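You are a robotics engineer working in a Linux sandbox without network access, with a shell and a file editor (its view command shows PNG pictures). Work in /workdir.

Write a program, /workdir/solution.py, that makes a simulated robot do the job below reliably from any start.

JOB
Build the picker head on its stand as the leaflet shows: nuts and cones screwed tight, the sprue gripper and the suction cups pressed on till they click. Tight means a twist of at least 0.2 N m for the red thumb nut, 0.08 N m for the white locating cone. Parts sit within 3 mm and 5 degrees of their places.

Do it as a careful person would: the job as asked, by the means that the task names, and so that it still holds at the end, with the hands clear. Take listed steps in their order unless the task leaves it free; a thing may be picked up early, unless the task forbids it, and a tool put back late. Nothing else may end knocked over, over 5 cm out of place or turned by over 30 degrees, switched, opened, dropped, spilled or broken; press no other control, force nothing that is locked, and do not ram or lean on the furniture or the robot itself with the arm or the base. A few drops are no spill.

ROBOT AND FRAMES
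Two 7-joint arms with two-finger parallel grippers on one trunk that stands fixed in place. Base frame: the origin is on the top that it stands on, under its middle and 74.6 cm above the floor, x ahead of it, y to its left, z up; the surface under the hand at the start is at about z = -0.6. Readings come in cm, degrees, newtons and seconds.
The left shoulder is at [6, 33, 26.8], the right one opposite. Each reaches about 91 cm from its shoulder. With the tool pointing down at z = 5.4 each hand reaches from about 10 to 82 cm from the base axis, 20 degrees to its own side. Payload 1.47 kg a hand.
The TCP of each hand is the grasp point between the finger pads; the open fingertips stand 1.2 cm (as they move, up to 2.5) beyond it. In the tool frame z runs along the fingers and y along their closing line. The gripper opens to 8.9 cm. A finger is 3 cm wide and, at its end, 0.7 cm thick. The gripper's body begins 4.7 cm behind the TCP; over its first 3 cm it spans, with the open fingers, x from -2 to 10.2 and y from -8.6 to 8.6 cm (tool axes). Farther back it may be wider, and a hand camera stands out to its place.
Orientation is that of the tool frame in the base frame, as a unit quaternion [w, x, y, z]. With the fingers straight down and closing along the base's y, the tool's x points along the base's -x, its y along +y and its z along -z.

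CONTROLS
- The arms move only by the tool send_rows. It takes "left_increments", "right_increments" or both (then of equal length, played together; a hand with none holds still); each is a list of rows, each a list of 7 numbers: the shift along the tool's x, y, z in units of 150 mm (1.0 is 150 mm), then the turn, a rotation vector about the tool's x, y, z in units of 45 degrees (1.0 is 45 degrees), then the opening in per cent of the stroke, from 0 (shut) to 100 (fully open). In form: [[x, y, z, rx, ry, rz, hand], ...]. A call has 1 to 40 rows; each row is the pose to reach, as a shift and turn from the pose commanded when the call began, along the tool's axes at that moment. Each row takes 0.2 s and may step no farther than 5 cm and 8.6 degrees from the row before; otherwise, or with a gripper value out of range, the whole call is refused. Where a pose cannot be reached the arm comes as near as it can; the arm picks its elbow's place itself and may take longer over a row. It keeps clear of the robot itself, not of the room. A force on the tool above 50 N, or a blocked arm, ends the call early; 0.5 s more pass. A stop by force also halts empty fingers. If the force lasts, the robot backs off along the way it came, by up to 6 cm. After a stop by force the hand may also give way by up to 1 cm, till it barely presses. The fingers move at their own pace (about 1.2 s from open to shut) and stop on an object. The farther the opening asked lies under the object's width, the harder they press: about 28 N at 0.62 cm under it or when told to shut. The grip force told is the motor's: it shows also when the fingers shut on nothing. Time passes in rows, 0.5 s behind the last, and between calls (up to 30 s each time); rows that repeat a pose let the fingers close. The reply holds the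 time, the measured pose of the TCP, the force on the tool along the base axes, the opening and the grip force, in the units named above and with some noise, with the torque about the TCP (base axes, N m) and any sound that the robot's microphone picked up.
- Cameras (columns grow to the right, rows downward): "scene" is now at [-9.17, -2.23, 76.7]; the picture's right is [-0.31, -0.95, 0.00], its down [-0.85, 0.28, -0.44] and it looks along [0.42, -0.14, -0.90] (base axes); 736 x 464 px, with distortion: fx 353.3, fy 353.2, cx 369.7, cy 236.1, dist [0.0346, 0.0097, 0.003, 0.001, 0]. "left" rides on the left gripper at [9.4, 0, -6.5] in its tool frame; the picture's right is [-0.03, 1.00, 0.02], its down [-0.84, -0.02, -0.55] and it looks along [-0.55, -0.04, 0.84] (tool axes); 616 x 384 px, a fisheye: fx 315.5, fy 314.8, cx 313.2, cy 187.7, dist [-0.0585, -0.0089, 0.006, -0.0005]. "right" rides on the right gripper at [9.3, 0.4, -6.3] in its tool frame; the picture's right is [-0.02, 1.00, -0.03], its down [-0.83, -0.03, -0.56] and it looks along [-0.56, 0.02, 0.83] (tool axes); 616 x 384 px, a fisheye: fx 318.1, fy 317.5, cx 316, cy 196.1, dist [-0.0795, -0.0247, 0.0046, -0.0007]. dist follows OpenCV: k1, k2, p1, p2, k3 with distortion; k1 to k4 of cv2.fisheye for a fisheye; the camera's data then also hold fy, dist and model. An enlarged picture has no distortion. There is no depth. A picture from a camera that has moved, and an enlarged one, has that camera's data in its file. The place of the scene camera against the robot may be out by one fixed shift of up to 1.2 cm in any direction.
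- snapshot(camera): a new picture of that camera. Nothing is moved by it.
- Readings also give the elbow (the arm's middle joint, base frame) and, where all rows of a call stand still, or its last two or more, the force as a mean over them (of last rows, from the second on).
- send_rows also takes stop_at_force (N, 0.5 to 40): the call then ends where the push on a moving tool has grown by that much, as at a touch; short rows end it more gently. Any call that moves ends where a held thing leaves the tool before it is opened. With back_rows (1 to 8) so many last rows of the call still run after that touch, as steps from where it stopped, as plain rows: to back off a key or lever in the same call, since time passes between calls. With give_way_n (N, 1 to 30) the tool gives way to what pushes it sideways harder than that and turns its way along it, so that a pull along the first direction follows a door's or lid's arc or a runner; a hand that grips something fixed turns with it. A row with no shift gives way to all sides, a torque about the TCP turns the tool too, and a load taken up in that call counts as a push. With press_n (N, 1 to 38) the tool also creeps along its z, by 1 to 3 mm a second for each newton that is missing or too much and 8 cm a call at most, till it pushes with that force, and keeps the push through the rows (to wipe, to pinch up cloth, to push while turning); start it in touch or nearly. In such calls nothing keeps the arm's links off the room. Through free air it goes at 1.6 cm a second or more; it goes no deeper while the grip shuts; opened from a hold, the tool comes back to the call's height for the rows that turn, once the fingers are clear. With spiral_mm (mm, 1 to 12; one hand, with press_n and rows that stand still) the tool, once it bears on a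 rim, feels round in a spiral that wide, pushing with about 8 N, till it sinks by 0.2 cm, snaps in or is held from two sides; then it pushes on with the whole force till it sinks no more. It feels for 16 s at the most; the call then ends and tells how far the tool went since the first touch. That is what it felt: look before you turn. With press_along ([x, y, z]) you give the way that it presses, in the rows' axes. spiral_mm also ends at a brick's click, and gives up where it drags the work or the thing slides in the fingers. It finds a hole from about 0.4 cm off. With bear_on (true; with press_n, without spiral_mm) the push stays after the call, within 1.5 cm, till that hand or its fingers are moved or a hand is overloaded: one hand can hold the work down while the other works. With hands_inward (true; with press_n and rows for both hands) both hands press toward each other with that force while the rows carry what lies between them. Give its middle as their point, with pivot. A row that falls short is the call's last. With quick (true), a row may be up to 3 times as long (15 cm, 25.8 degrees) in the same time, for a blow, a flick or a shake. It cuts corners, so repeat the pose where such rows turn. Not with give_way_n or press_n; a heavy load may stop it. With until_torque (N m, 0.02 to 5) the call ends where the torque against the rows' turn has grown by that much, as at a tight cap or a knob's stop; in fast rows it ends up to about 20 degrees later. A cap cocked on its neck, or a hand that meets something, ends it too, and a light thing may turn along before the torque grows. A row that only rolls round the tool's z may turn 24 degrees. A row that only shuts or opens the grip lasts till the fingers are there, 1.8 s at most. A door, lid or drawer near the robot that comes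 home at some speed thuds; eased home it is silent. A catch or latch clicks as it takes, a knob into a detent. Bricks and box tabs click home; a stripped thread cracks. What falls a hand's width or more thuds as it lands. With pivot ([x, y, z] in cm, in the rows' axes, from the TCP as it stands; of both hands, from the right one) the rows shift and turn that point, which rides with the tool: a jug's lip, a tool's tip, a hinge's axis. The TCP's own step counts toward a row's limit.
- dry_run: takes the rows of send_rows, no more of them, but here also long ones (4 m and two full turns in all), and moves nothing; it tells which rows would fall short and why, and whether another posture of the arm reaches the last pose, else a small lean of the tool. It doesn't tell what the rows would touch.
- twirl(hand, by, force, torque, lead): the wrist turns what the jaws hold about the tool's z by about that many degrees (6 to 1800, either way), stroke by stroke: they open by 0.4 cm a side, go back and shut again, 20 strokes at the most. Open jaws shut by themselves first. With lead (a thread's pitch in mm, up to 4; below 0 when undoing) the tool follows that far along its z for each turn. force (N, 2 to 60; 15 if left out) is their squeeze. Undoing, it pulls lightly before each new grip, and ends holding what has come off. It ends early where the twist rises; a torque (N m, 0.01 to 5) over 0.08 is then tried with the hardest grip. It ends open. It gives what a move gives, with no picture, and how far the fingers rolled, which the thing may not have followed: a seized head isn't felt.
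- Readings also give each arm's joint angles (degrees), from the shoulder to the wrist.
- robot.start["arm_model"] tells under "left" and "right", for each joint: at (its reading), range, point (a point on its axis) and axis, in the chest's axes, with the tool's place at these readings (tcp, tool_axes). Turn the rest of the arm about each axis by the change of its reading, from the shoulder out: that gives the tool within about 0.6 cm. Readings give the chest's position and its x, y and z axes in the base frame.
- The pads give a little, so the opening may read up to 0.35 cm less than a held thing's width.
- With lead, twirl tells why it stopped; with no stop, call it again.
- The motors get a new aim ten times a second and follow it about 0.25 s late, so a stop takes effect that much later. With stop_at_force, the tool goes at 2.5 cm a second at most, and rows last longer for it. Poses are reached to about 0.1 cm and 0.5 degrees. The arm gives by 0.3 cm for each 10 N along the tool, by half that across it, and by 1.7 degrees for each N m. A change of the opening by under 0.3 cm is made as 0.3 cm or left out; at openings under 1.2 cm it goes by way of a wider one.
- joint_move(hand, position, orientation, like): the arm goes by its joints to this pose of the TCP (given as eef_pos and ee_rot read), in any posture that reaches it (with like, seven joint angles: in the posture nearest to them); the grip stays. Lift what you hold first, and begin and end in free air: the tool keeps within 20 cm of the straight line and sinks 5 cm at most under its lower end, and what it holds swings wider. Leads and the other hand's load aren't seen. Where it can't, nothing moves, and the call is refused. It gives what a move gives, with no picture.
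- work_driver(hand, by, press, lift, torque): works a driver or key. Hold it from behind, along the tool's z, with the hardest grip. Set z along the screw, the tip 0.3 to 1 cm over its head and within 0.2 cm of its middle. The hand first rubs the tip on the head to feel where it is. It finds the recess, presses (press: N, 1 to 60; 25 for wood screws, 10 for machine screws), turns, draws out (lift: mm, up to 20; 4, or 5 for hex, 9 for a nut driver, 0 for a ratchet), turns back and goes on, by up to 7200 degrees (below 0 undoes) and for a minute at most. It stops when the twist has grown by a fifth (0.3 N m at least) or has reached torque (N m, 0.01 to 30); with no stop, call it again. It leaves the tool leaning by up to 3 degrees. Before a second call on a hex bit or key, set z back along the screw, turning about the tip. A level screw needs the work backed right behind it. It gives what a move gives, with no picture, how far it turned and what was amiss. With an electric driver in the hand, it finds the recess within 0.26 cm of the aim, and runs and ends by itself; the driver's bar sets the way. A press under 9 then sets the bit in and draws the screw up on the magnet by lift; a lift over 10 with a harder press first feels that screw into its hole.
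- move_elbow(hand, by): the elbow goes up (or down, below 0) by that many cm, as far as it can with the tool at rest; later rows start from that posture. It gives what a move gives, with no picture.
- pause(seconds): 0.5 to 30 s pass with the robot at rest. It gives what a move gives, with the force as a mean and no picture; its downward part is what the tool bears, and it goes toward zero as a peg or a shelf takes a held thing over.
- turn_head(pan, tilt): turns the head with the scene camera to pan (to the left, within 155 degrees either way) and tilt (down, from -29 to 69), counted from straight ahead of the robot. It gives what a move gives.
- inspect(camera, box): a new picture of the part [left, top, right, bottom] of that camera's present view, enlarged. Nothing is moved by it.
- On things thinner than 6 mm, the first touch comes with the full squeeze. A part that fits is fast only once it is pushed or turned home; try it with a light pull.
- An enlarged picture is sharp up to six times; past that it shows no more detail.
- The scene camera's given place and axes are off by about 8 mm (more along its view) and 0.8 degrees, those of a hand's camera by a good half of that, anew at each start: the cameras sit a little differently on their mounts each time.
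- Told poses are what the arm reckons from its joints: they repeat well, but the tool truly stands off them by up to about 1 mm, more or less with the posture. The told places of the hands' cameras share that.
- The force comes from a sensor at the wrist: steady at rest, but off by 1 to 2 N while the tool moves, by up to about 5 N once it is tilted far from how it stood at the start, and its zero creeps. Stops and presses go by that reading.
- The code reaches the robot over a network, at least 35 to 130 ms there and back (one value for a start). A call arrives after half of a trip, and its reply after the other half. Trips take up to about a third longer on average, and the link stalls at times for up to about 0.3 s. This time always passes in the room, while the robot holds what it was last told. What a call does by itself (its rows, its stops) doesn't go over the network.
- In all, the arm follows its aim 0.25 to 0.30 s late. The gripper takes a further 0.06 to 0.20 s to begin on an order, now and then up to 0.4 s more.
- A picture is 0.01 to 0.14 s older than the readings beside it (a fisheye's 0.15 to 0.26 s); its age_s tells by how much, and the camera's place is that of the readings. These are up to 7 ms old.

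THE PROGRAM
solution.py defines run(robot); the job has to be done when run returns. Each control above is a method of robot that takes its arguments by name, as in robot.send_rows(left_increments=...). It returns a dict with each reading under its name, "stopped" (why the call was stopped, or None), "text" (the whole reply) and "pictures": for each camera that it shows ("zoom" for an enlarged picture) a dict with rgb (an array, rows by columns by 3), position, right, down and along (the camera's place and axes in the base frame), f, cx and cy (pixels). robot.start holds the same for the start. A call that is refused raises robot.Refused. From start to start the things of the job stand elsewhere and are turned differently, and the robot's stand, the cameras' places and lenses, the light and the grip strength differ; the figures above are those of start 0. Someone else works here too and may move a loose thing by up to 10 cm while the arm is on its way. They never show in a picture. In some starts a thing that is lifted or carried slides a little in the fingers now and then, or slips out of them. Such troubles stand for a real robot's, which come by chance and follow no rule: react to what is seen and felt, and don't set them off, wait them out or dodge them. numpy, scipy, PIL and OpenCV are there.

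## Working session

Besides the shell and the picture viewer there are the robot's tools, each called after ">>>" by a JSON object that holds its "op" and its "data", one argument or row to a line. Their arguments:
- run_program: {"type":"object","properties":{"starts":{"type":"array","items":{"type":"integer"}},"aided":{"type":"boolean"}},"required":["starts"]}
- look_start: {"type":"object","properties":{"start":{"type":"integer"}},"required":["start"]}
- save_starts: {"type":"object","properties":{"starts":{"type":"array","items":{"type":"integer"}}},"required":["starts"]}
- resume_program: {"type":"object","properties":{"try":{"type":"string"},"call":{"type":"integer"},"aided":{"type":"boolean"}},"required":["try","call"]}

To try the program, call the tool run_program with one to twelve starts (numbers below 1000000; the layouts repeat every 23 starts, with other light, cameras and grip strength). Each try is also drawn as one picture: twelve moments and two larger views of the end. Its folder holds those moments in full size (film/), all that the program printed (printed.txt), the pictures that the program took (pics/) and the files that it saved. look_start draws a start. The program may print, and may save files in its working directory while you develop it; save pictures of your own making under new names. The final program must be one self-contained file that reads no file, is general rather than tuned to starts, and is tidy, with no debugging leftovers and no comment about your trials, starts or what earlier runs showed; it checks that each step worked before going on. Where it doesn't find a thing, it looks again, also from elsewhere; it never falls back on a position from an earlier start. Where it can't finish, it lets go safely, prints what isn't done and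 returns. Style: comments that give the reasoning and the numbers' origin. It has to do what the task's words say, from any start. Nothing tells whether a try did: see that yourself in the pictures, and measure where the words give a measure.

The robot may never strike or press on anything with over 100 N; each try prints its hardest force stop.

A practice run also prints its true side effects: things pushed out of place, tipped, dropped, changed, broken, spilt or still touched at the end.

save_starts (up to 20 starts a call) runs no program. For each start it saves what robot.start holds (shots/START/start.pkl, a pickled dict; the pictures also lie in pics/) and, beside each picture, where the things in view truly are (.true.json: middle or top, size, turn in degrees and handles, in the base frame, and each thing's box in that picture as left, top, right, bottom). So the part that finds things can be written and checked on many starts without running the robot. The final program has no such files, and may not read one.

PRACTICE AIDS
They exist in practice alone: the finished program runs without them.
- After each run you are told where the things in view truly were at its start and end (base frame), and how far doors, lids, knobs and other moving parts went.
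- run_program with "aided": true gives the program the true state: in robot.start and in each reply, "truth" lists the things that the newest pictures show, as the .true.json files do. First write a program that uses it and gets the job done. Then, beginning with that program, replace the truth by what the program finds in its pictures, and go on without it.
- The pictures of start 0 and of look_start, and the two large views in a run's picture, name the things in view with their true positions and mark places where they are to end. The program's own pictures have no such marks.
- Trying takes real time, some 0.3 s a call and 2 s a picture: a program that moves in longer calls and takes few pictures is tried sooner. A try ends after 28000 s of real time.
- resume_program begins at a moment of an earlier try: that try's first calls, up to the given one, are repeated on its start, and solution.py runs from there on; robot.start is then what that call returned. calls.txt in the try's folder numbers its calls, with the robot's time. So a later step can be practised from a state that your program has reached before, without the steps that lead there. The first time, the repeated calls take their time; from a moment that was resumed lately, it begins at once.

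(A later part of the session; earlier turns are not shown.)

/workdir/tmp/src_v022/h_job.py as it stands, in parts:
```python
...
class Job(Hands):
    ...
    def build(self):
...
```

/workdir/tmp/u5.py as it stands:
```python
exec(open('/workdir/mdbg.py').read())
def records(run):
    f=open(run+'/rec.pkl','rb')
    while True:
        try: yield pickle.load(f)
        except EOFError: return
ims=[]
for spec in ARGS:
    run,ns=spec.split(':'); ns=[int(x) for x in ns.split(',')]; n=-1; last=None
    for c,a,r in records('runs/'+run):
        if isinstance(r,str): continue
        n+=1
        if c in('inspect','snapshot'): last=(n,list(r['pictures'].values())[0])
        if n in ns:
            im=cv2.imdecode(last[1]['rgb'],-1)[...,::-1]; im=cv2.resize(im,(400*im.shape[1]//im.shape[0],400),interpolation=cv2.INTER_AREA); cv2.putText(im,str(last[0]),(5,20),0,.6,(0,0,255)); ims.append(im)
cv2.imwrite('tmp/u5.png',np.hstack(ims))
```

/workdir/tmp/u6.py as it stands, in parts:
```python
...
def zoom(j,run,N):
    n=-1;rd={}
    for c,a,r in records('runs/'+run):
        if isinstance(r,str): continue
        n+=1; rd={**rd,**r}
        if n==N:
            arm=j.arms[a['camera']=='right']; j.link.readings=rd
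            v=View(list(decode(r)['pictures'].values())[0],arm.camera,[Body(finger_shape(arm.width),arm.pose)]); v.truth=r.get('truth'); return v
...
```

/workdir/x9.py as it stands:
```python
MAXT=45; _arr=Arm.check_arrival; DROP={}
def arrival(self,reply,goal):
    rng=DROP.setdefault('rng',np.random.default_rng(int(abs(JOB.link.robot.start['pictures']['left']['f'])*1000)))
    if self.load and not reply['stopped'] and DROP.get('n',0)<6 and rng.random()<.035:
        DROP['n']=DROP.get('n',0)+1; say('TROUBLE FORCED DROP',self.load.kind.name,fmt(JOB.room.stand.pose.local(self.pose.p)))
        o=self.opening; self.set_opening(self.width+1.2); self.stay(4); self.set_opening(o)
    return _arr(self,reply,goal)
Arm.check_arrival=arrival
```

>>> {"op": "run_program", "data": {
  "starts": [23,25,29,31,3,7,24,34],
  "aided": true
}}

```text
start 23: the program ran to its end; ended at 2698 s after 1424 calls; force stops 1, the hardest at 71 N; side effects: picker head leaflet is still touched; picture: runs/022_start23/film.png
truly, at the start (base frame, cm): aluminium rail middle [12.2, -12.2, 0.4], turned -62.0 degrees; aluminium rail middle [39.9, 1.8, 0.4], turned 99.0 degrees; brass cup stem middle [44.2, -32.7, 1.7], turned 104.0 degrees; brass cup stem middle [25.2, -52.1, 1.7], turned -31.0 degrees; brass cup stem middle [26.0, -38.4, 1.7], turned 128.0 degrees; brass cup stem middle [38.0, -29.2, 1.7], turned 24.0 degrees; red thumb nut middle [25.7, -26.3, 0.2], turned 30.0 degrees; white locating cone middle [37.6, -18.0, 0.4], turned 56.0 degrees; red thumb nut middle [16.0, -46.4, 0.2], turned 168.0 degrees; white locating cone middle [31.0, -2.9, 0.4], turned 62.0 degrees; blue suction cup middle [22.6, 14.0, 0.6], turned 105.0 degrees; blue suction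 cup middle [31.7, -28.3, 0.6], turned 29.0 degrees; blue suction cup middle [21.8, -8.9, 0.6], turned -5.0 degrees; blue suction cup middle [29.4, -42.8, 0.6], turned -91.0 degrees; sprue gripper middle [37.3, -56.9, 0.4], turned -48.0 degrees; leaflet middle [58.9, -7.8, 13.4], turned -96.0 degrees
truly, at the end (base frame, cm): aluminium rail middle [32.6, -19.1, 4.8], turned -92.0 degrees; aluminium rail middle [23.0, -18.7, 4.8], turned 88.0 degrees; brass cup stem middle [32.9, -11.7, 5.7], turned 133.0 degrees; brass cup stem middle [23.3, -11.2, 5.7], turned 74.0 degrees; brass cup stem middle [22.7, -26.1, 5.7], turned -64.0 degrees; brass cup stem middle [32.3, -26.5, 5.7], turned -4.0 degrees; red thumb nut middle [32.6, -19.0, 6.6], turned -129.0 degrees; white locating cone middle [27.6, -23.3, 7.1], turned -116.0 degrees; red thumb nut middle [23.0, -18.7, 6.6], turned 159.0 degrees; white locating cone middle [28.0, -14.4, 7.1], turned -146.0 degrees; blue suction cup middle [32.3, -26.5, 8.4], turned -94.0 degrees; blue suction cup middle [44.6, -30.0, 0.6], turned -102.0 degrees; blue suction cup middle [22.7, -26.1, 8.4], turned 144.0 degrees; blue suction cup middle [32.9, -11.7, 8.4], turned -47.0 degrees; sprue gripper middle [27.8, -18.8, 6.4], turned 88.0 degrees; safety goggles middle [59.8, 25.6, 2.9], turned -26.0 degrees
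Trying again: the locating cone left the fingers.
Trying again: the thumb nut left the fingers.
Trying again: the thumb nut left the fingers.
Trying again: the locating cone left the fingers.
Trying again: the cup stem left the fingers.
Trying again: the suction cup left the fingers.
Trying again: no part that is needed can be taken.
Trying again: no part that is needed can be taken.
Trying again: the suction cup is not where it was.
Trying again: the right arm was held up.
Trying again: the suction cup's seat is out of reach.
Trying again: the suction cup's seat is out of reach.
Trying again: the suction cup's seat is out of reach.
Trying again: the suction cup's seat is out of reach.
Trying again: the suction cup's seat is out of reach.
Trying again: the suction cup's seat is out of reach.
Trying again: the suction cup's seat is out of reach.
Trying again: the suction cup's seat is out of reach.
Trying again: the suction cup's seat is out of reach.
Trying again: the suction cup's seat is out of reach.
Trying again: the suction cup's seat is out of reach.
Trying again: the suction cup's seat is out of reach.
Trying again: the suction cup's seat is out of reach.
Trying again: the suction cup's seat is out of reach.
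Trying again: the suction cup's seat is out of reach.
Trying again: the suction cup's seat is out of reach.
Trying again: the suction cup's seat is out of reach.
Trying again: the suction cup's seat is out of reach.
Trying again: the suction cup's seat is out of reach.
Trying again: the suction cup's seat is out of reach.
Trying again: the suction cup's seat is out of reach.
Trying again: the suction cup's seat is out of reach.
Trying again: the suction cup's seat is out of reach.
Trying again: the suction cup's seat is out of reach.
Giving up: no suction cup could be mounted. Not mounted: suction cup.

start 25: the program ran to its end; ended at 8510 s after 4037 calls; force stops 0; side effects: none; picture: runs/022_start25/film.png
truly, at the start (base frame, cm): aluminium rail middle [47.3, 27.4, 0.4], turned -140.0 degrees; aluminium rail middle [42.3, 47.9, 0.4], turned 133.0 degrees; brass cup stem middle [20.2, 10.1, 1.9], turned -63.0 degrees; brass cup stem middle [23.1, -29.6, 1.9], turned 74.0 degrees; brass cup stem middle [11.6, 11.9, 1.9], turned 176.0 degrees; brass cup stem middle [-7.7, 7.5, 1.9], turned -104.0 degrees; red thumb nut middle [21.9, 28.1, 0.2], turned -113.0 degrees; white locating cone middle [32.8, 8.5, 0.4], turned 45.0 degrees; red thumb nut middle [30.9, 24.5, 0.2], turned -30.0 degrees; white locating cone middle [20.5, 38.3, 0.4], turned 63.0 degrees; blue suction cup middle [13.4, 0.8, 0.7], turned -146.0 degrees; blue suction cup middle [34.1, 21.1, 0.7], turned -60.0 degrees; blue suction cup middle [18.0, 24.4, 0.7], turned 174.0 degrees; blue suction cup middle [21.3, 5.0, 0.7], turned 5.0 degrees; sprue gripper middle [32.4, -22.3, 0.4], turned 170.0 degrees; leaflet middle [53.6, 0.2, 13.1], turned -131.0 degrees
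truly, at the end (base frame, cm): aluminium rail middle [22.4, 18.1, 5.1], turned -134.0 degrees; aluminium rail middle [29.6, 11.0, 5.1], turned -134.0 degrees; brass cup stem middle [29.8, -3.2, 1.9], turned -108.0 degrees; brass cup stem middle [23.1, -29.6, 1.9], turned 74.0 degrees; brass cup stem middle [11.6, 11.9, 1.9], turned 176.0 degrees; brass cup stem middle [-7.7, 7.5, 1.9], turned -104.0 degrees; red thumb nut middle [29.6, 11.0, 7.0], turned 138.0 degrees; white locating cone middle [22.7, 11.2, 7.5], turned 25.0 degrees; red thumb nut middle [22.4, 18.1, 7.0], turned -70.0 degrees; white locating cone middle [29.2, 17.8, 7.5], turned -59.0 degrees; blue suction cup middle [13.4, 0.8, 0.7], turned -146.0 degrees; blue suction cup middle [34.1, 21.1, 0.7], turned -60.0 degrees; blue suction cup middle [33.3, 40.2, 0.6], turned 33.0 degrees; blue suction cup middle [21.3, 5.0, 0.7], turned 5.0 degrees; sprue gripper middle [11.6, 27.2, 0.7], turned -74.0 degrees; leaflet middle [53.6, 0.2, 13.1], turned -131.0 degrees
Trying again: the suction cup left the fingers.
Trying again: the locating cone left the fingers.
Trying again: the sprue gripper left the fingers.
Trying again: no part that is needed can be taken.
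Trying again: no part that is needed can be taken.
Trying again: the sprue gripper left the fingers.
Trying again: no part that is needed can be taken.
Trying again: no part that is needed can be taken.
Trying again: no part that is needed can be taken.
Trying again: no part that is needed can be taken.
Trying again: the sprue gripper needs another grip.
Trying again: no part that is needed can be taken.
Trying again: the right arm would come too near itself.
Trying again: the right arm would come too near itself.
Trying again: no part that is needed can be taken.
Trying again: no part that is needed can be taken.
Trying again: no part that is needed can be taken.
Trying again: no part that is needed can be taken.
Trying again: no part that is needed can be taken.
Trying again: the sprue gripper is not where it was.
Trying again: the right arm would come too near itself.
Trying again: the sprue gripper is not where it was.
Trying again: no part that is needed can be taken.
Trying again: no part that is needed can be taken.
Trying again: no part that is needed can be taken.
Trying again: no part that is needed can be taken.
Giving up: no sprue gripper could be mounted. Not mounted: sprue gripper, cup stem, cup stem, cup stem, cup stem, suction cup, suction cup, suction cup, suction cup.

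start 29: the program ran to its end; ended at 2728 s after 1436 calls; force stops 0; side effects: none; picture: runs/022_start29/film.png
truly, at the start (base frame, cm): aluminium rail middle [17.2, 21.5, 0.5], turned -26.0 degrees; aluminium rail middle [36.0, 18.9, 0.5], turned -97.0 degrees; brass cup stem middle [30.0, -21.9, 1.8], turned -8.0 degrees; brass cup stem middle [11.4, -0.5, 1.8], turned 18.0 degrees; brass cup stem middle [40.5, -12.9, 1.8], turned 128.0 degrees; brass cup stem middle [24.6, -33.1, 1.8], turned 5.0 degrees; red thumb nut middle [8.0, -22.3, 0.3], turned 96.0 degrees; white locating cone middle [28.8, -16.5, 0.5], turned -72.0 degrees; red thumb nut middle [31.5, -12.7, 0.3], turned -3.0 degrees; white locating cone middle [13.5, -7.1, 0.5], turned -22.0 degrees; blue suction cup middle [47.3, -44.0, 0.8], turned 100.0 degrees; blue suction cup middle [39.1, -1.8, 0.8], turned 138.0 degrees; blue suction cup middle [2.0, 20.7, 0.8], turned -9.0 degrees; blue suction cup middle [21.3, -15.6, 0.8], turned 23.0 degrees; sprue gripper middle [17.0, -24.1, 0.5], turned -70.0 degrees; leaflet middle [53.7, -1.4, 13.8], turned -81.0 degrees
truly, at the end (base frame, cm): aluminium rail middle [27.8, -6.7, 4.8], turned 96.0 degrees; aluminium rail middle [18.6, -7.7, 4.8], turned 95.0 degrees; brass cup stem middle [28.5, -13.8, 5.7], turned -141.0 degrees; brass cup stem middle [17.9, -0.5, 5.7], turned -27.0 degrees; brass cup stem middle [19.2, -14.8, 5.7], turned 8.0 degrees; brass cup stem middle [27.1, 0.4, 5.7], turned -47.0 degrees; red thumb nut middle [18.6, -7.7, 6.5], turned 35.0 degrees; white locating cone middle [23.6, -11.4, 7.0], turned -168.0 degrees; red thumb nut middle [27.8, -6.7, 6.5], turned -46.0 degrees; white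 locating cone middle [22.8, -3.0, 7.0], turned -17.0 degrees; blue suction cup middle [28.5, -13.8, 8.3], turned -64.0 degrees; blue suction cup middle [27.1, 0.4, 8.3], turned -177.0 degrees; blue suction cup middle [17.9, -0.5, 8.3], turned 180.0 degrees; blue suction cup middle [19.2, -14.8, 8.3], turned -177.0 degrees; sprue gripper middle [23.2, -7.2, 6.3], turned -84.0 degrees; leaflet middle [53.7, -1.4, 13.8], turned -81.0 degrees
Trying again: the locating cone left the fingers.
Trying again: the fingers did not get the thumb nut.
Trying again: the locating cone left the fingers.
Trying again: the sprue gripper left the fingers.
Trying again: the cup stem left the fingers.
Trying again: the suction cup left the fingers.
Trying again: the suction cup has swung in the fingers.
The picker head is built.

start 31: the program ran to its end; ended at 1361 s after 531 calls; force stops 0; side effects: ph gripper is still touched; picture: runs/022_start31/film.png
truly, at the start (base frame, cm): aluminium rail middle [30.9, 1.8, 0.7], turned 47.0 degrees; aluminium rail middle [37.2, 19.7, 0.7], turned -56.0 degrees; brass cup stem middle [37.3, -12.4, 2.1], turned 31.0 degrees; brass cup stem middle [22.6, -49.3, 2.1], turned 54.0 degrees; brass cup stem middle [40.1, -33.3, 2.1], turned -81.0 degrees; brass cup stem middle [26.0, -57.3, 2.1], turned 54.0 degrees; red thumb nut middle [13.2, -22.7, 0.5], turned -156.0 degrees; white locating cone middle [35.1, -17.7, 0.7], turned -52.0 degrees; red thumb nut middle [24.3, -13.0, 0.5], turned -147.0 degrees; white locating cone middle [12.0, -13.0, 0.7], turned -152.0 degrees; blue suction cup middle [16.5, -30.0, 1.0], turned 65.0 degrees; blue suction cup middle [19.7, 14.5, 1.0], turned -81.0 degrees; blue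 suction cup middle [30.1, -31.7, 1.0], turned 114.0 degrees; blue suction cup middle [4.0, -48.7, 1.0], turned 166.0 degrees; sprue gripper middle [26.7, -41.9, 0.7], turned 173.0 degrees; leaflet middle [55.2, -12.7, 12.7], turned -87.0 degrees
truly, at the end (base frame, cm): aluminium rail middle [28.7, -21.3, 5.3], turned 85.0 degrees; aluminium rail middle [18.7, -20.6, 5.3], turned -94.0 degrees; brass cup stem middle [37.3, -12.4, 2.1], turned 31.0 degrees; brass cup stem middle [22.6, -49.3, 2.1], turned 54.0 degrees; brass cup stem middle [40.1, -33.3, 2.1], turned -81.0 degrees; brass cup stem middle [26.0, -57.3, 2.1], turned 54.0 degrees; red thumb nut middle [28.7, -21.3, 7.2], turned 42.0 degrees; white locating cone middle [23.4, -25.5, 7.7], turned -143.0 degrees; red thumb nut middle [18.7, -20.5, 7.2], turned 85.0 degrees; white locating cone middle [24.1, -16.4, 7.7], turned -35.0 degrees; blue suction cup middle [37.4, -4.0, 1.0], turned -104.0 degrees; blue suction cup middle [19.7, 14.5, 1.0], turned -81.0 degrees; blue suction cup middle [30.1, -31.7, 1.0], turned 114.0 degrees; blue suction cup middle [4.0, -48.7, 1.0], turned 166.0 degrees; sprue gripper middle [17.9, -1.0, 7.7], turned -129.0 degrees; leaflet middle [55.2, -12.7, 12.7], turned -87.0 degrees
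Trying again: the sprue gripper has swung in the fingers.
Trying again: there is no place for the sprue gripper.
Trying again: there is no place for the sprue gripper.
Trying again: there is no place for the sprue gripper.
Trying again: there is no place for the sprue gripper.
Trying again: there is no place for the sprue gripper.
Trying again: there is no place for the sprue gripper.
Trying again: there is no place for the sprue gripper.
Trying again: there is no place for the sprue gripper.
Trying again: there is no place for the sprue gripper.
Trying again: there is no place for the sprue gripper.
Trying again: there is no place for the sprue gripper.
Trying again: there is no place for the sprue gripper.
Trying again: there is no place for the sprue gripper.
Trying again: there is no place for the sprue gripper.
Trying again: there is no place for the sprue gripper.
Trying again: there is no place for the sprue gripper.
Trying again: there is no place for the sprue gripper.
Trying again: there is no place for the sprue gripper.
Trying again: there is no place for the sprue gripper.
Trying again: there is no place for the sprue gripper.
Trying again: there is no place for the sprue gripper.
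Trying again: there is no place for the sprue gripper.
Trying again: there is no place for the sprue gripper.
Trying again: there is no place for the sprue gripper.
Trying again: there is no place for the sprue gripper.
Trying again: there is no place for the sprue gripper.
Trying again: there is no place for the sprue gripper.
Trying again: there is no place for the sprue gripper.
Trying again: there is no place for the sprue gripper.
Giving up: no sprue gripper could be mounted. Not mounted: sprue gripper, cup stem, cup stem, cup stem, cup stem, suction cup, suction cup, suction cup, suction cup.
Trying again: there is no place for the sprue gripper.
Trying again: there is no place for the sprue gripper.
Trying again: there is no place for the sprue gripper.

start 3: the program ran to its end; ended at 2379 s after 1187 calls; force stops 0; side effects: none; picture: runs/022_start3/film.png
truly, at the start (base frame, cm): aluminium rail middle [34.4, 3.9, 0.1], turned -109.0 degrees; aluminium rail middle [44.4, 0.5, 0.1], turned 103.0 degrees; brass cup stem middle [31.8, -62.5, 1.4], turned -140.0 degrees; brass cup stem middle [16.1, -8.2, 1.4], turned -161.0 degrees; brass cup stem middle [21.2, -35.5, 1.4], turned 77.0 degrees; brass cup stem middle [21.6, -42.3, 1.4], turned 96.0 degrees; red thumb nut middle [26.4, -7.8, -0.1], turned -118.0 degrees; white locating cone middle [25.4, -29.2, 0.1], turned 19.0 degrees; red thumb nut middle [38.6, -19.0, -0.1], turned -103.0 degrees; white locating cone middle [20.8, 18.5, 0.1], turned -145.0 degrees; blue suction cup middle [27.4, -47.3, 0.3], turned -11.0 degrees; blue suction cup middle [17.0, 9.3, 0.3], turned 174.0 degrees; blue suction cup middle [13.6, -18.6, 0.3], turned -134.0 degrees; blue suction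 cup middle [33.1, -56.2, 0.3], turned 94.0 degrees; sprue gripper middle [23.2, 5.7, 0.1], turned -89.0 degrees; stem rack middle [38.5, -38.9, 0.5], turned -87.0 degrees
truly, at the end (base frame, cm): aluminium rail middle [30.9, -19.1, 4.3], turned -93.0 degrees; aluminium rail middle [21.6, -18.6, 4.3], turned 87.0 degrees; brass cup stem middle [31.2, -11.9, 5.3], turned -130.0 degrees; brass cup stem middle [30.6, -26.2, 5.3], turned 64.0 degrees; brass cup stem middle [21.3, -25.7, 5.3], turned 107.0 degrees; brass cup stem middle [21.9, -11.5, 5.3], turned 135.0 degrees; red thumb nut middle [21.6, -18.6, 6.1], turned -80.0 degrees; white locating cone middle [26.4, -14.6, 6.6], turned -161.0 degrees; red thumb nut middle [30.9, -19.1, 6.1], turned 26.0 degrees; white locating cone middle [26.0, -23.1, 6.6], turned 3.0 degrees; blue suction cup middle [21.9, -11.5, 7.9], turned 109.0 degrees; blue suction cup middle [21.3, -25.7, 7.9], turned -48.0 degrees; blue suction cup middle [30.6, -26.2, 7.9], turned -133.0 degrees; blue suction cup middle [31.2, -11.9, 7.9], turned 153.0 degrees; sprue gripper middle [26.2, -18.8, 5.9], turned -93.0 degrees; stem rack middle [38.5, -38.9, 0.5], turned -87.0 degrees
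Trying again: the locating cone left the fingers.
Trying again: the locating cone left the fingers.
Trying again: the cup stem does not go onto its seat.
Trying again: the cup stem has swung in the fingers.
Trying again: the cup stem does not go onto its seat.
Trying again: the cup stem left the fingers.
The picker head is built.

start 7: the program ran to its end; ended at 2758 s after 917 calls; force stops 0; side effects: none; picture: runs/022_start7/film.png
truly, at the start (base frame, cm): aluminium rail middle [30.5, 4.9, 0.3], turned -101.0 degrees; aluminium rail middle [25.2, -11.2, 0.3], turned -2.0 degrees; brass cup stem middle [30.6, -32.9, 1.7], turned -12.0 degrees; brass cup stem middle [39.4, -28.3, 1.7], turned 140.0 degrees; brass cup stem middle [32.8, -51.6, 1.7], turned -174.0 degrees; brass cup stem middle [19.5, -42.4, 1.7], turned 172.0 degrees; red thumb nut middle [35.8, -43.7, 0.1], turned 107.0 degrees; white locating cone middle [39.6, 0.1, 0.3], turned 18.0 degrees; red thumb nut middle [24.2, -62.9, 0.1], turned -102.0 degrees; white locating cone middle [23.7, -3.3, 0.3], turned -124.0 degrees; blue suction cup middle [21.8, -49.5, 0.6], turned -166.0 degrees; blue suction cup middle [41.6, -18.6, 0.6], turned -125.0 degrees; blue suction cup middle [17.9, 21.9, 0.6], turned 65.0 degrees; blue suction cup middle [43.0, -26.2, 0.6], turned -178.0 degrees; sprue gripper middle [30.6, -64.7, 0.3], turned -89.0 degrees; leaflet middle [59.1, -23.4, 13.4], turned -87.0 degrees
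truly, at the end (base frame, cm): aluminium rail middle [32.9, -25.2, 4.8], turned -85.0 degrees; aluminium rail middle [23.2, -25.9, 4.8], turned -86.0 degrees; brass cup stem middle [16.4, 5.0, 1.7], turned 78.0 degrees; brass cup stem middle [39.4, -28.3, 1.7], turned 140.0 degrees; brass cup stem middle [32.8, -51.6, 1.7], turned -174.0 degrees; brass cup stem middle [19.5, -42.4, 1.7], turned 172.0 degrees; red thumb nut middle [23.2, -25.9, 6.6], turned 17.0 degrees; white locating cone middle [28.4, -30.0, 7.1], turned 107.0 degrees; red thumb nut middle [32.9, -25.1, 6.6], turned 4.0 degrees; white locating cone middle [27.7, -21.1, 7.1], turned 75.0 degrees; blue suction cup middle [21.8, -49.5, 0.6], turned -166.0 degrees; blue suction cup middle [41.6, -18.6, 0.6], turned -125.0 degrees; blue suction cup middle [17.9, 21.9, 0.6], turned 65.0 degrees; blue suction cup middle [43.0, -26.2, 0.6], turned -178.0 degrees; sprue gripper middle [30.6, -64.7, 0.3], turned -89.0 degrees; leaflet middle [59.1, -23.4, 13.4], turned -87.0 degrees
Trying again: the thumb nut left the fingers.
Trying again: the thumb nut left the fingers.
Trying again: the locating cone left the fingers.
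Trying again: the locating cone left the fingers.
Trying again: no part that is needed can be taken.
Trying again: there is no clear way for the right arm.
Trying again: the locating cone is not where it was.
Trying again: there is no clear way for the right arm.
Trying again: there is no clear way for the right arm.
Trying again: there is no clear way for the right arm.
Trying again: there is no clear way for the right arm.
Trying again: there is no clear way for the right arm.
Trying again: there is no clear way for the right arm.
Trying again: there is no clear way for the right arm.
Trying again: there is no clear way for the right arm.
Trying again: there is no clear way for the right arm.
Trying again: there is no clear way for the right arm.
Trying again: there is no clear way for the right arm.
Trying again: there is no clear way for the right arm.
Trying again: there is no clear way for the right arm.
Trying again: there is no clear way for the right arm.
Trying again: there is no clear way for the right arm.
Trying again: there is no clear way for the right arm.
Trying again: there is no clear way for the right arm.
Trying again: there is no clear way for the right arm.
Trying again: there is no clear way for the right arm.
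Trying again: there is no clear way for the right arm.
Trying again: there is no clear way for the right arm.
Trying again: there is no clear way for the right arm.
Trying again: there is no clear way for the right arm.
Trying again: there is no clear way for the right arm.
Trying again: there is no clear way for the right arm.
Trying again: there is no clear way for the right arm.
Trying again: there is no clear way for the right arm.
Trying again: there is no clear way for the right arm.
Trying again: there is no clear way for the right arm.
Trying again: there is no clear way for the right arm.
Giving up: no sprue gripper could be mounted. Not mounted: sprue gripper, cup stem, cup stem, cup stem, cup stem, suction cup, suction cup, suction cup, suction cup.

start 24: the program ran to its end; ended at 2092 s after 1118 calls; force stops 0; side effects: none; picture: runs/022_start24/film.png
truly, at the start (base frame, cm): aluminium rail middle [21.9, 6.2, 0.4], turned -109.0 degrees; aluminium rail middle [49.1, 11.1, 0.4], turned 166.0 degrees; brass cup stem middle [31.2, -32.5, 1.8], turned 77.0 degrees; brass cup stem middle [34.3, -45.2, 1.8], turned 149.0 degrees; brass cup stem middle [14.5, -41.5, 1.8], turned 171.0 degrees; brass cup stem middle [40.3, -16.4, 1.8], turned 96.0 degrees; red thumb nut middle [32.8, -39.5, 0.2], turned 39.0 degrees; white locating cone middle [31.6, 28.8, 0.4], turned -84.0 degrees; red thumb nut middle [16.4, -19.4, 0.2], turned -174.0 degrees; white locating cone middle [15.2, 25.5, 0.4], turned -129.0 degrees; blue suction cup middle [39.3, -49.2, 0.6], turned 171.0 degrees; blue suction cup middle [11.9, 18.3, 0.6], turned -27.0 degrees; blue suction cup middle [9.2, -13.9, 0.6], turned -27.0 degrees; blue suction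 cup middle [20.3, -28.6, 0.6], turned 146.0 degrees; sprue gripper middle [28.8, -28.0, 0.4], turned 13.0 degrees; leaflet middle [57.4, -18.1, 13.6], turned -78.0 degrees
truly, at the end (base frame, cm): aluminium rail middle [33.0, -13.7, 5.0], turned -86.0 degrees; aluminium rail middle [23.1, -14.4, 5.0], turned 94.0 degrees; brass cup stem middle [32.6, -6.1, 6.0], turned 17.0 degrees; brass cup stem middle [23.6, -22.0, 6.0], turned 0.0 degrees; brass cup stem middle [22.6, -6.7, 6.0], turned -129.0 degrees; brass cup stem middle [33.5, -21.4, 6.0], turned 95.0 degrees; red thumb nut middle [23.1, -14.4, 6.8], turned 0.0 degrees; white locating cone middle [28.4, -18.6, 7.4], turned -120.0 degrees; red thumb nut middle [33.1, -13.7, 6.8], turned 53.0 degrees; white locating cone middle [27.8, -9.4, 7.4], turned -142.0 degrees; blue suction cup middle [33.5, -21.4, 8.8], turned 36.0 degrees; blue suction cup middle [32.6, -6.1, 8.8], turned -57.0 degrees; blue suction cup middle [22.6, -6.7, 8.8], turned -23.0 degrees; blue suction cup middle [23.6, -22.0, 8.8], turned -169.0 degrees; sprue gripper middle [28.1, -14.0, 6.6], turned -86.0 degrees; leaflet middle [57.4, -18.1, 13.6], turned -78.0 degrees
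Trying again: the thumb nut left the fingers.
Trying again: the locating cone left the fingers.
Trying again: the sprue gripper needs another grip.
Trying again: the cup stem left the fingers.
Trying again: the suction cup is not where it was.
The picker head is built.

start 34: the program ran to its end; ended at 6636 s after 2712 calls; force stops 0; side effects: bench goggles was pushed out of place; picture: runs/022_start34/film.png
truly, at the start (base frame, cm): aluminium rail middle [43.4, 9.5, 0.2], turned 147.0 degrees; aluminium rail middle [14.0, 9.6, 0.2], turned -89.0 degrees; brass cup stem middle [27.0, -8.4, 1.5], turned 50.0 degrees; brass cup stem middle [32.9, -27.7, 1.5], turned 14.0 degrees; brass cup stem middle [31.5, -31.0, 1.5], turned 49.0 degrees; brass cup stem middle [34.3, -34.5, 1.5], turned -103.0 degrees; red thumb nut middle [24.4, -32.5, 0.0], turned -168.0 degrees; white locating cone middle [22.8, 7.4, 0.2], turned 59.0 degrees; red thumb nut middle [29.9, -39.6, 0.0], turned -126.0 degrees; white locating cone middle [23.6, -45.3, 0.2], turned 75.0 degrees; blue suction cup middle [32.7, -47.9, 0.4], turned -94.0 degrees; blue suction cup middle [28.7, 13.9, 0.4], turned 177.0 degrees; blue suction cup middle [13.0, -10.2, 0.4], turned 167.0 degrees; blue suction cup middle [43.6, -54.3, 0.4], turned 23.0 degrees; sprue gripper middle [16.7, 27.9, 0.2], turned -171.0 degrees; stem rack middle [42.1, -41.9, 0.6], turned -108.0 degrees
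truly, at the end (base frame, cm): aluminium rail middle [28.8, -21.2, 4.9], turned 94.0 degrees; aluminium rail middle [30.8, -21.7, 5.3], turned -84.0 degrees; brass cup stem middle [27.0, -8.4, 1.5], turned 50.0 degrees; brass cup stem middle [32.2, -28.2, 1.5], turned 4.0 degrees; brass cup stem middle [31.5, -31.0, 1.5], turned 49.0 degrees; brass cup stem middle [33.3, 2.7, 1.5], turned 168.0 degrees; red thumb nut middle [24.4, -32.5, 0.0], turned -168.0 degrees; white locating cone middle [22.8, 7.4, 0.2], turned 59.0 degrees; red thumb nut middle [29.9, -39.6, 0.0], turned -126.0 degrees; white locating cone middle [23.6, -45.3, 0.2], turned 75.0 degrees; blue suction cup middle [32.7, -47.9, 0.4], turned -94.0 degrees; blue suction cup middle [28.7, 13.9, 0.4], turned 177.0 degrees; blue suction cup middle [13.0, -10.2, 0.4], turned 167.0 degrees; blue suction cup middle [43.6, -54.3, 0.4], turned 23.0 degrees; sprue gripper middle [16.7, 27.9, 0.2], turned -171.0 degrees; stem rack middle [42.1, -41.9, 0.6], turned -108.0 degrees
Trying again: the rail left the fingers.
Trying again: the cup stem left the fingers.
Trying again: the rail's seat is out of reach.
Trying again: no part that is needed can be taken.
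Trying again: the rail left the fingers.
Trying again: the left arm would come too near itself.
Trying again: the rail is not where it was.
Trying again: the rail's seat is out of reach.
Trying again: the rail's seat is out of reach.
Trying again: the rail's seat is out of reach.
Trying again: the fingers met something on the way to the rail.
Trying again: the rail needs another grip.
Trying again: the rail is not where it was.
Trying again: the right arm would come too near itself.
Trying again: the rail is not where it was.
Trying again: the cup stem is not where it was.
Trying again: the sprue gripper is not where it was.
Trying again: the rail is not where it was.
Trying again: the rail's seat is out of reach.
Trying again: the rail is not where it was.
Trying again: the rail needs another grip.
Trying again: the rail is not where it was.
Trying again: the rail's seat is out of reach.
Trying again: the fingers met something on the way to the rail.
Trying again: the fingers met something on the way to the cup stem.
Trying again: the cup stem is not where it was.
Giving up: no rail could be mounted. Not mounted: rail, rail, thumb nut, thumb nut, locating cone, locating cone, sprue gripper, cup stem, cup stem, cup stem, cup stem, suction cup, suction cup, suction cup, suction cup.
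```

```bash
cd /workdir
python3 lg.py 022_start23 | cut -c1-150 | sed -n 1,24p | tail -n 10; awk '/FILL 14/{f=1} f' runs/022_start23/log.txt | grep "MAP\|find_leaflet\|moving\|locate\|nudging\|seek_near" | head -n 24 | cut -c1-150
```

```text
824 ! approach TROUBLE the cup stem left the fingers
1065 . REFUSED joint_move left [28.955351084134044 -1.0158726336406403 8.487553118598026] the robot refused: it found no way there; nothing moved
1201 . 1201 2373.8 rows R 2 [40.28 -19.80 13.10] F [-0.7 0.6 0.6] w 1.57 0.1 STOP: the held thing left the tool [heard: thud]
1203 ! approach TROUBLE the suction cup left the fingers
1245 ! make_ready TROUBLE no part that is needed can be taken
1251 ! make_ready TROUBLE no part that is needed can be taken
1263 ! locate TROUBLE the suction cup is not where it was
1275 . 1275 2503.0 joint_move R [45.29 -29.94 16.97] F [-1.7 0.8 1.6] w 4.0 0.1 [5 10 -2 113 3 83 5] UNLIKE [3 17 0 118 3 73 4] STOP: stopped (right h
1275 ! approach TROUBLE the right arm was held up
fills [106, 306, 336, 446, 526, 569, 715, 803, 838, 931, 967, 998, 1050, 1131, 1185] spirals 5 end 1422
  < moving cup@[31.62 -28.29 0.59]/0 = (R[31.37 -29.22 2.54]y75p-35o4.0c3.6 G(75,-35,-0.36))
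   > locate R cup@[31.62 -28.29 0.59]/0
   < locate  = cup@[31.70 -28.29 0.59]/0
 MAP (cup@[44.75 -30.13 0.57]/85) rack body@[36.94 -44.45 -0.63]y114.0k1.005 level -0.63 unsure ()
 < find_leaflet  = body@[59.12 -8.33 -0.63]y84.1k1.044
  < moving cup@[44.75 -30.13 0.57]/85 = None
 MAP (cup@[69.00 26.67 0.58]/85) rack body@[36.93 -44.31 -0.63]y113.9k1.005 level -0.63 unsure (cup@[62.30 30.33 0.59]/0 cup@[65.76 29.84 0.57]/85 cup
 < find_leaflet  = body@[60.04 8.18 -0.63]y82.2k0.920
  < moving cup@[69.00 26.67 0.58]/85 = None
 MAP (cup@[57.47 32.19 0.59]/0) rack body@[36.90 -44.29 -0.63]y113.9k1.005 level -0.63 unsure (cup@[55.71 31.43 0.59]/0 cup@[44.28 -30.12 0.59]/0 cup@
 < find_leaflet  = body@[60.04 8.22 -0.63]y82.2k0.920
  < moving cup@[57.47 32.19 0.59]/0 = (L[57.73 33.14 2.53]y-105p-27o4.0c1.4 G(255,-27,-0.36))
   > locate L cup@[57.47 32.19 0.59]/0
   ! locate TROUBLE the suction cup is not where it was
 MAP (cup@[44.53 -30.02 0.58]/85) rack body@[36.88 -44.26 -0.63]y114.0k1.005 level -0.63 unsure (cup@[61.09 32.62 0.59]/0 cup@[64.02 31.60 0.59]/0 cup
 < find_leaflet  = body@[58.80 -1.44 -0.63]y83.8k0.920
  < moving cup@[44.53 -30.02 0.58]/85 = (R[44.84 -30.03 2.53]y177p-27o4.0c3.4 G(-183,-27,0.36))
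 MAP (cup@[44.76 -30.12 0.58]/85) rack body@[36.71 -44.38 -0.63]y111.3k1.005 level -0.63 unsure (cup@[58.95 34.12 0.59]/0 cup@[69.38 20.85 0.58]/85 cu
 < find_leaflet  = body@[10.65 -14.50 -0.63]y53.7k1.062
 MAP (cup@[44.75 -30.12 0.58]/85) rack body@[36.72 -44.37 -0.63]y111.4k1.005 level -0.63 unsure (cup@[68.83 16.58 0.57]/85 cup@[69.40 21.17 0.57]/85 c
 < find_leaflet  = body@[10.95 -14.58 -0.63]y53.8k1.062
 MAP (cup@[44.74 -30.12 0.58]/85) rack body@[36.71 -44.38 -0.63]y111.3k1.005 level -0.63 unsure (cup@[68.78 16.78 0.57]/85 cup@[69.03 22.55 0.59]/0 cu
 < find_leaflet  = body@[10.00 -14.04 -0.63]y53.5k1.080
 MAP (cup@[44.75 -30.12 0.58]/85) rack body@[36.73 -44.37 -0.63]y111.5k1.005 level -0.63 unsure (cup@[68.82 16.58 0.57]/85 cup@[68.08 18.77 0.59]/180 
```

```bash
cd /workdir; ls; wc -l src/*.py; cat build.sh
```

```text
__pycache__
base0.py
build.sh
cases.py
dbg.py
dev.py
ed.py
harness.py
kin0.py
lg.py
main.py
mdbg.py
meas.py
meas1.py
meas2.py
mkset.py
mock.py
mont.py
pics
replay.py
rp.py
runs
shots
solution.py
src
start0
t1.py
tmp
tr.py
x1.py
x2.py
x7.py
x8.py
x9.py
xlib.py
   335 src/a_geometry.py
   188 src/b_shapes.py
   272 src/c_vision.py
   240 src/d_arm.py
   263 src/e_finding.py
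   143 src/f_room.py
   436 src/g_planner.py
   600 src/h_job.py
  2477 total
#!/bin/bash
cd /workdir; python3 - "$@" <<'P'
import glob,sys
open('solution.py','w').write('\n\n\n'.join(open(f).read().strip('\n') for f in sorted(glob.glob('src/*.py'))+sys.argv[1:])+'\n')
P
python3 -m py_compile solution.py; wc -l solution.py
```

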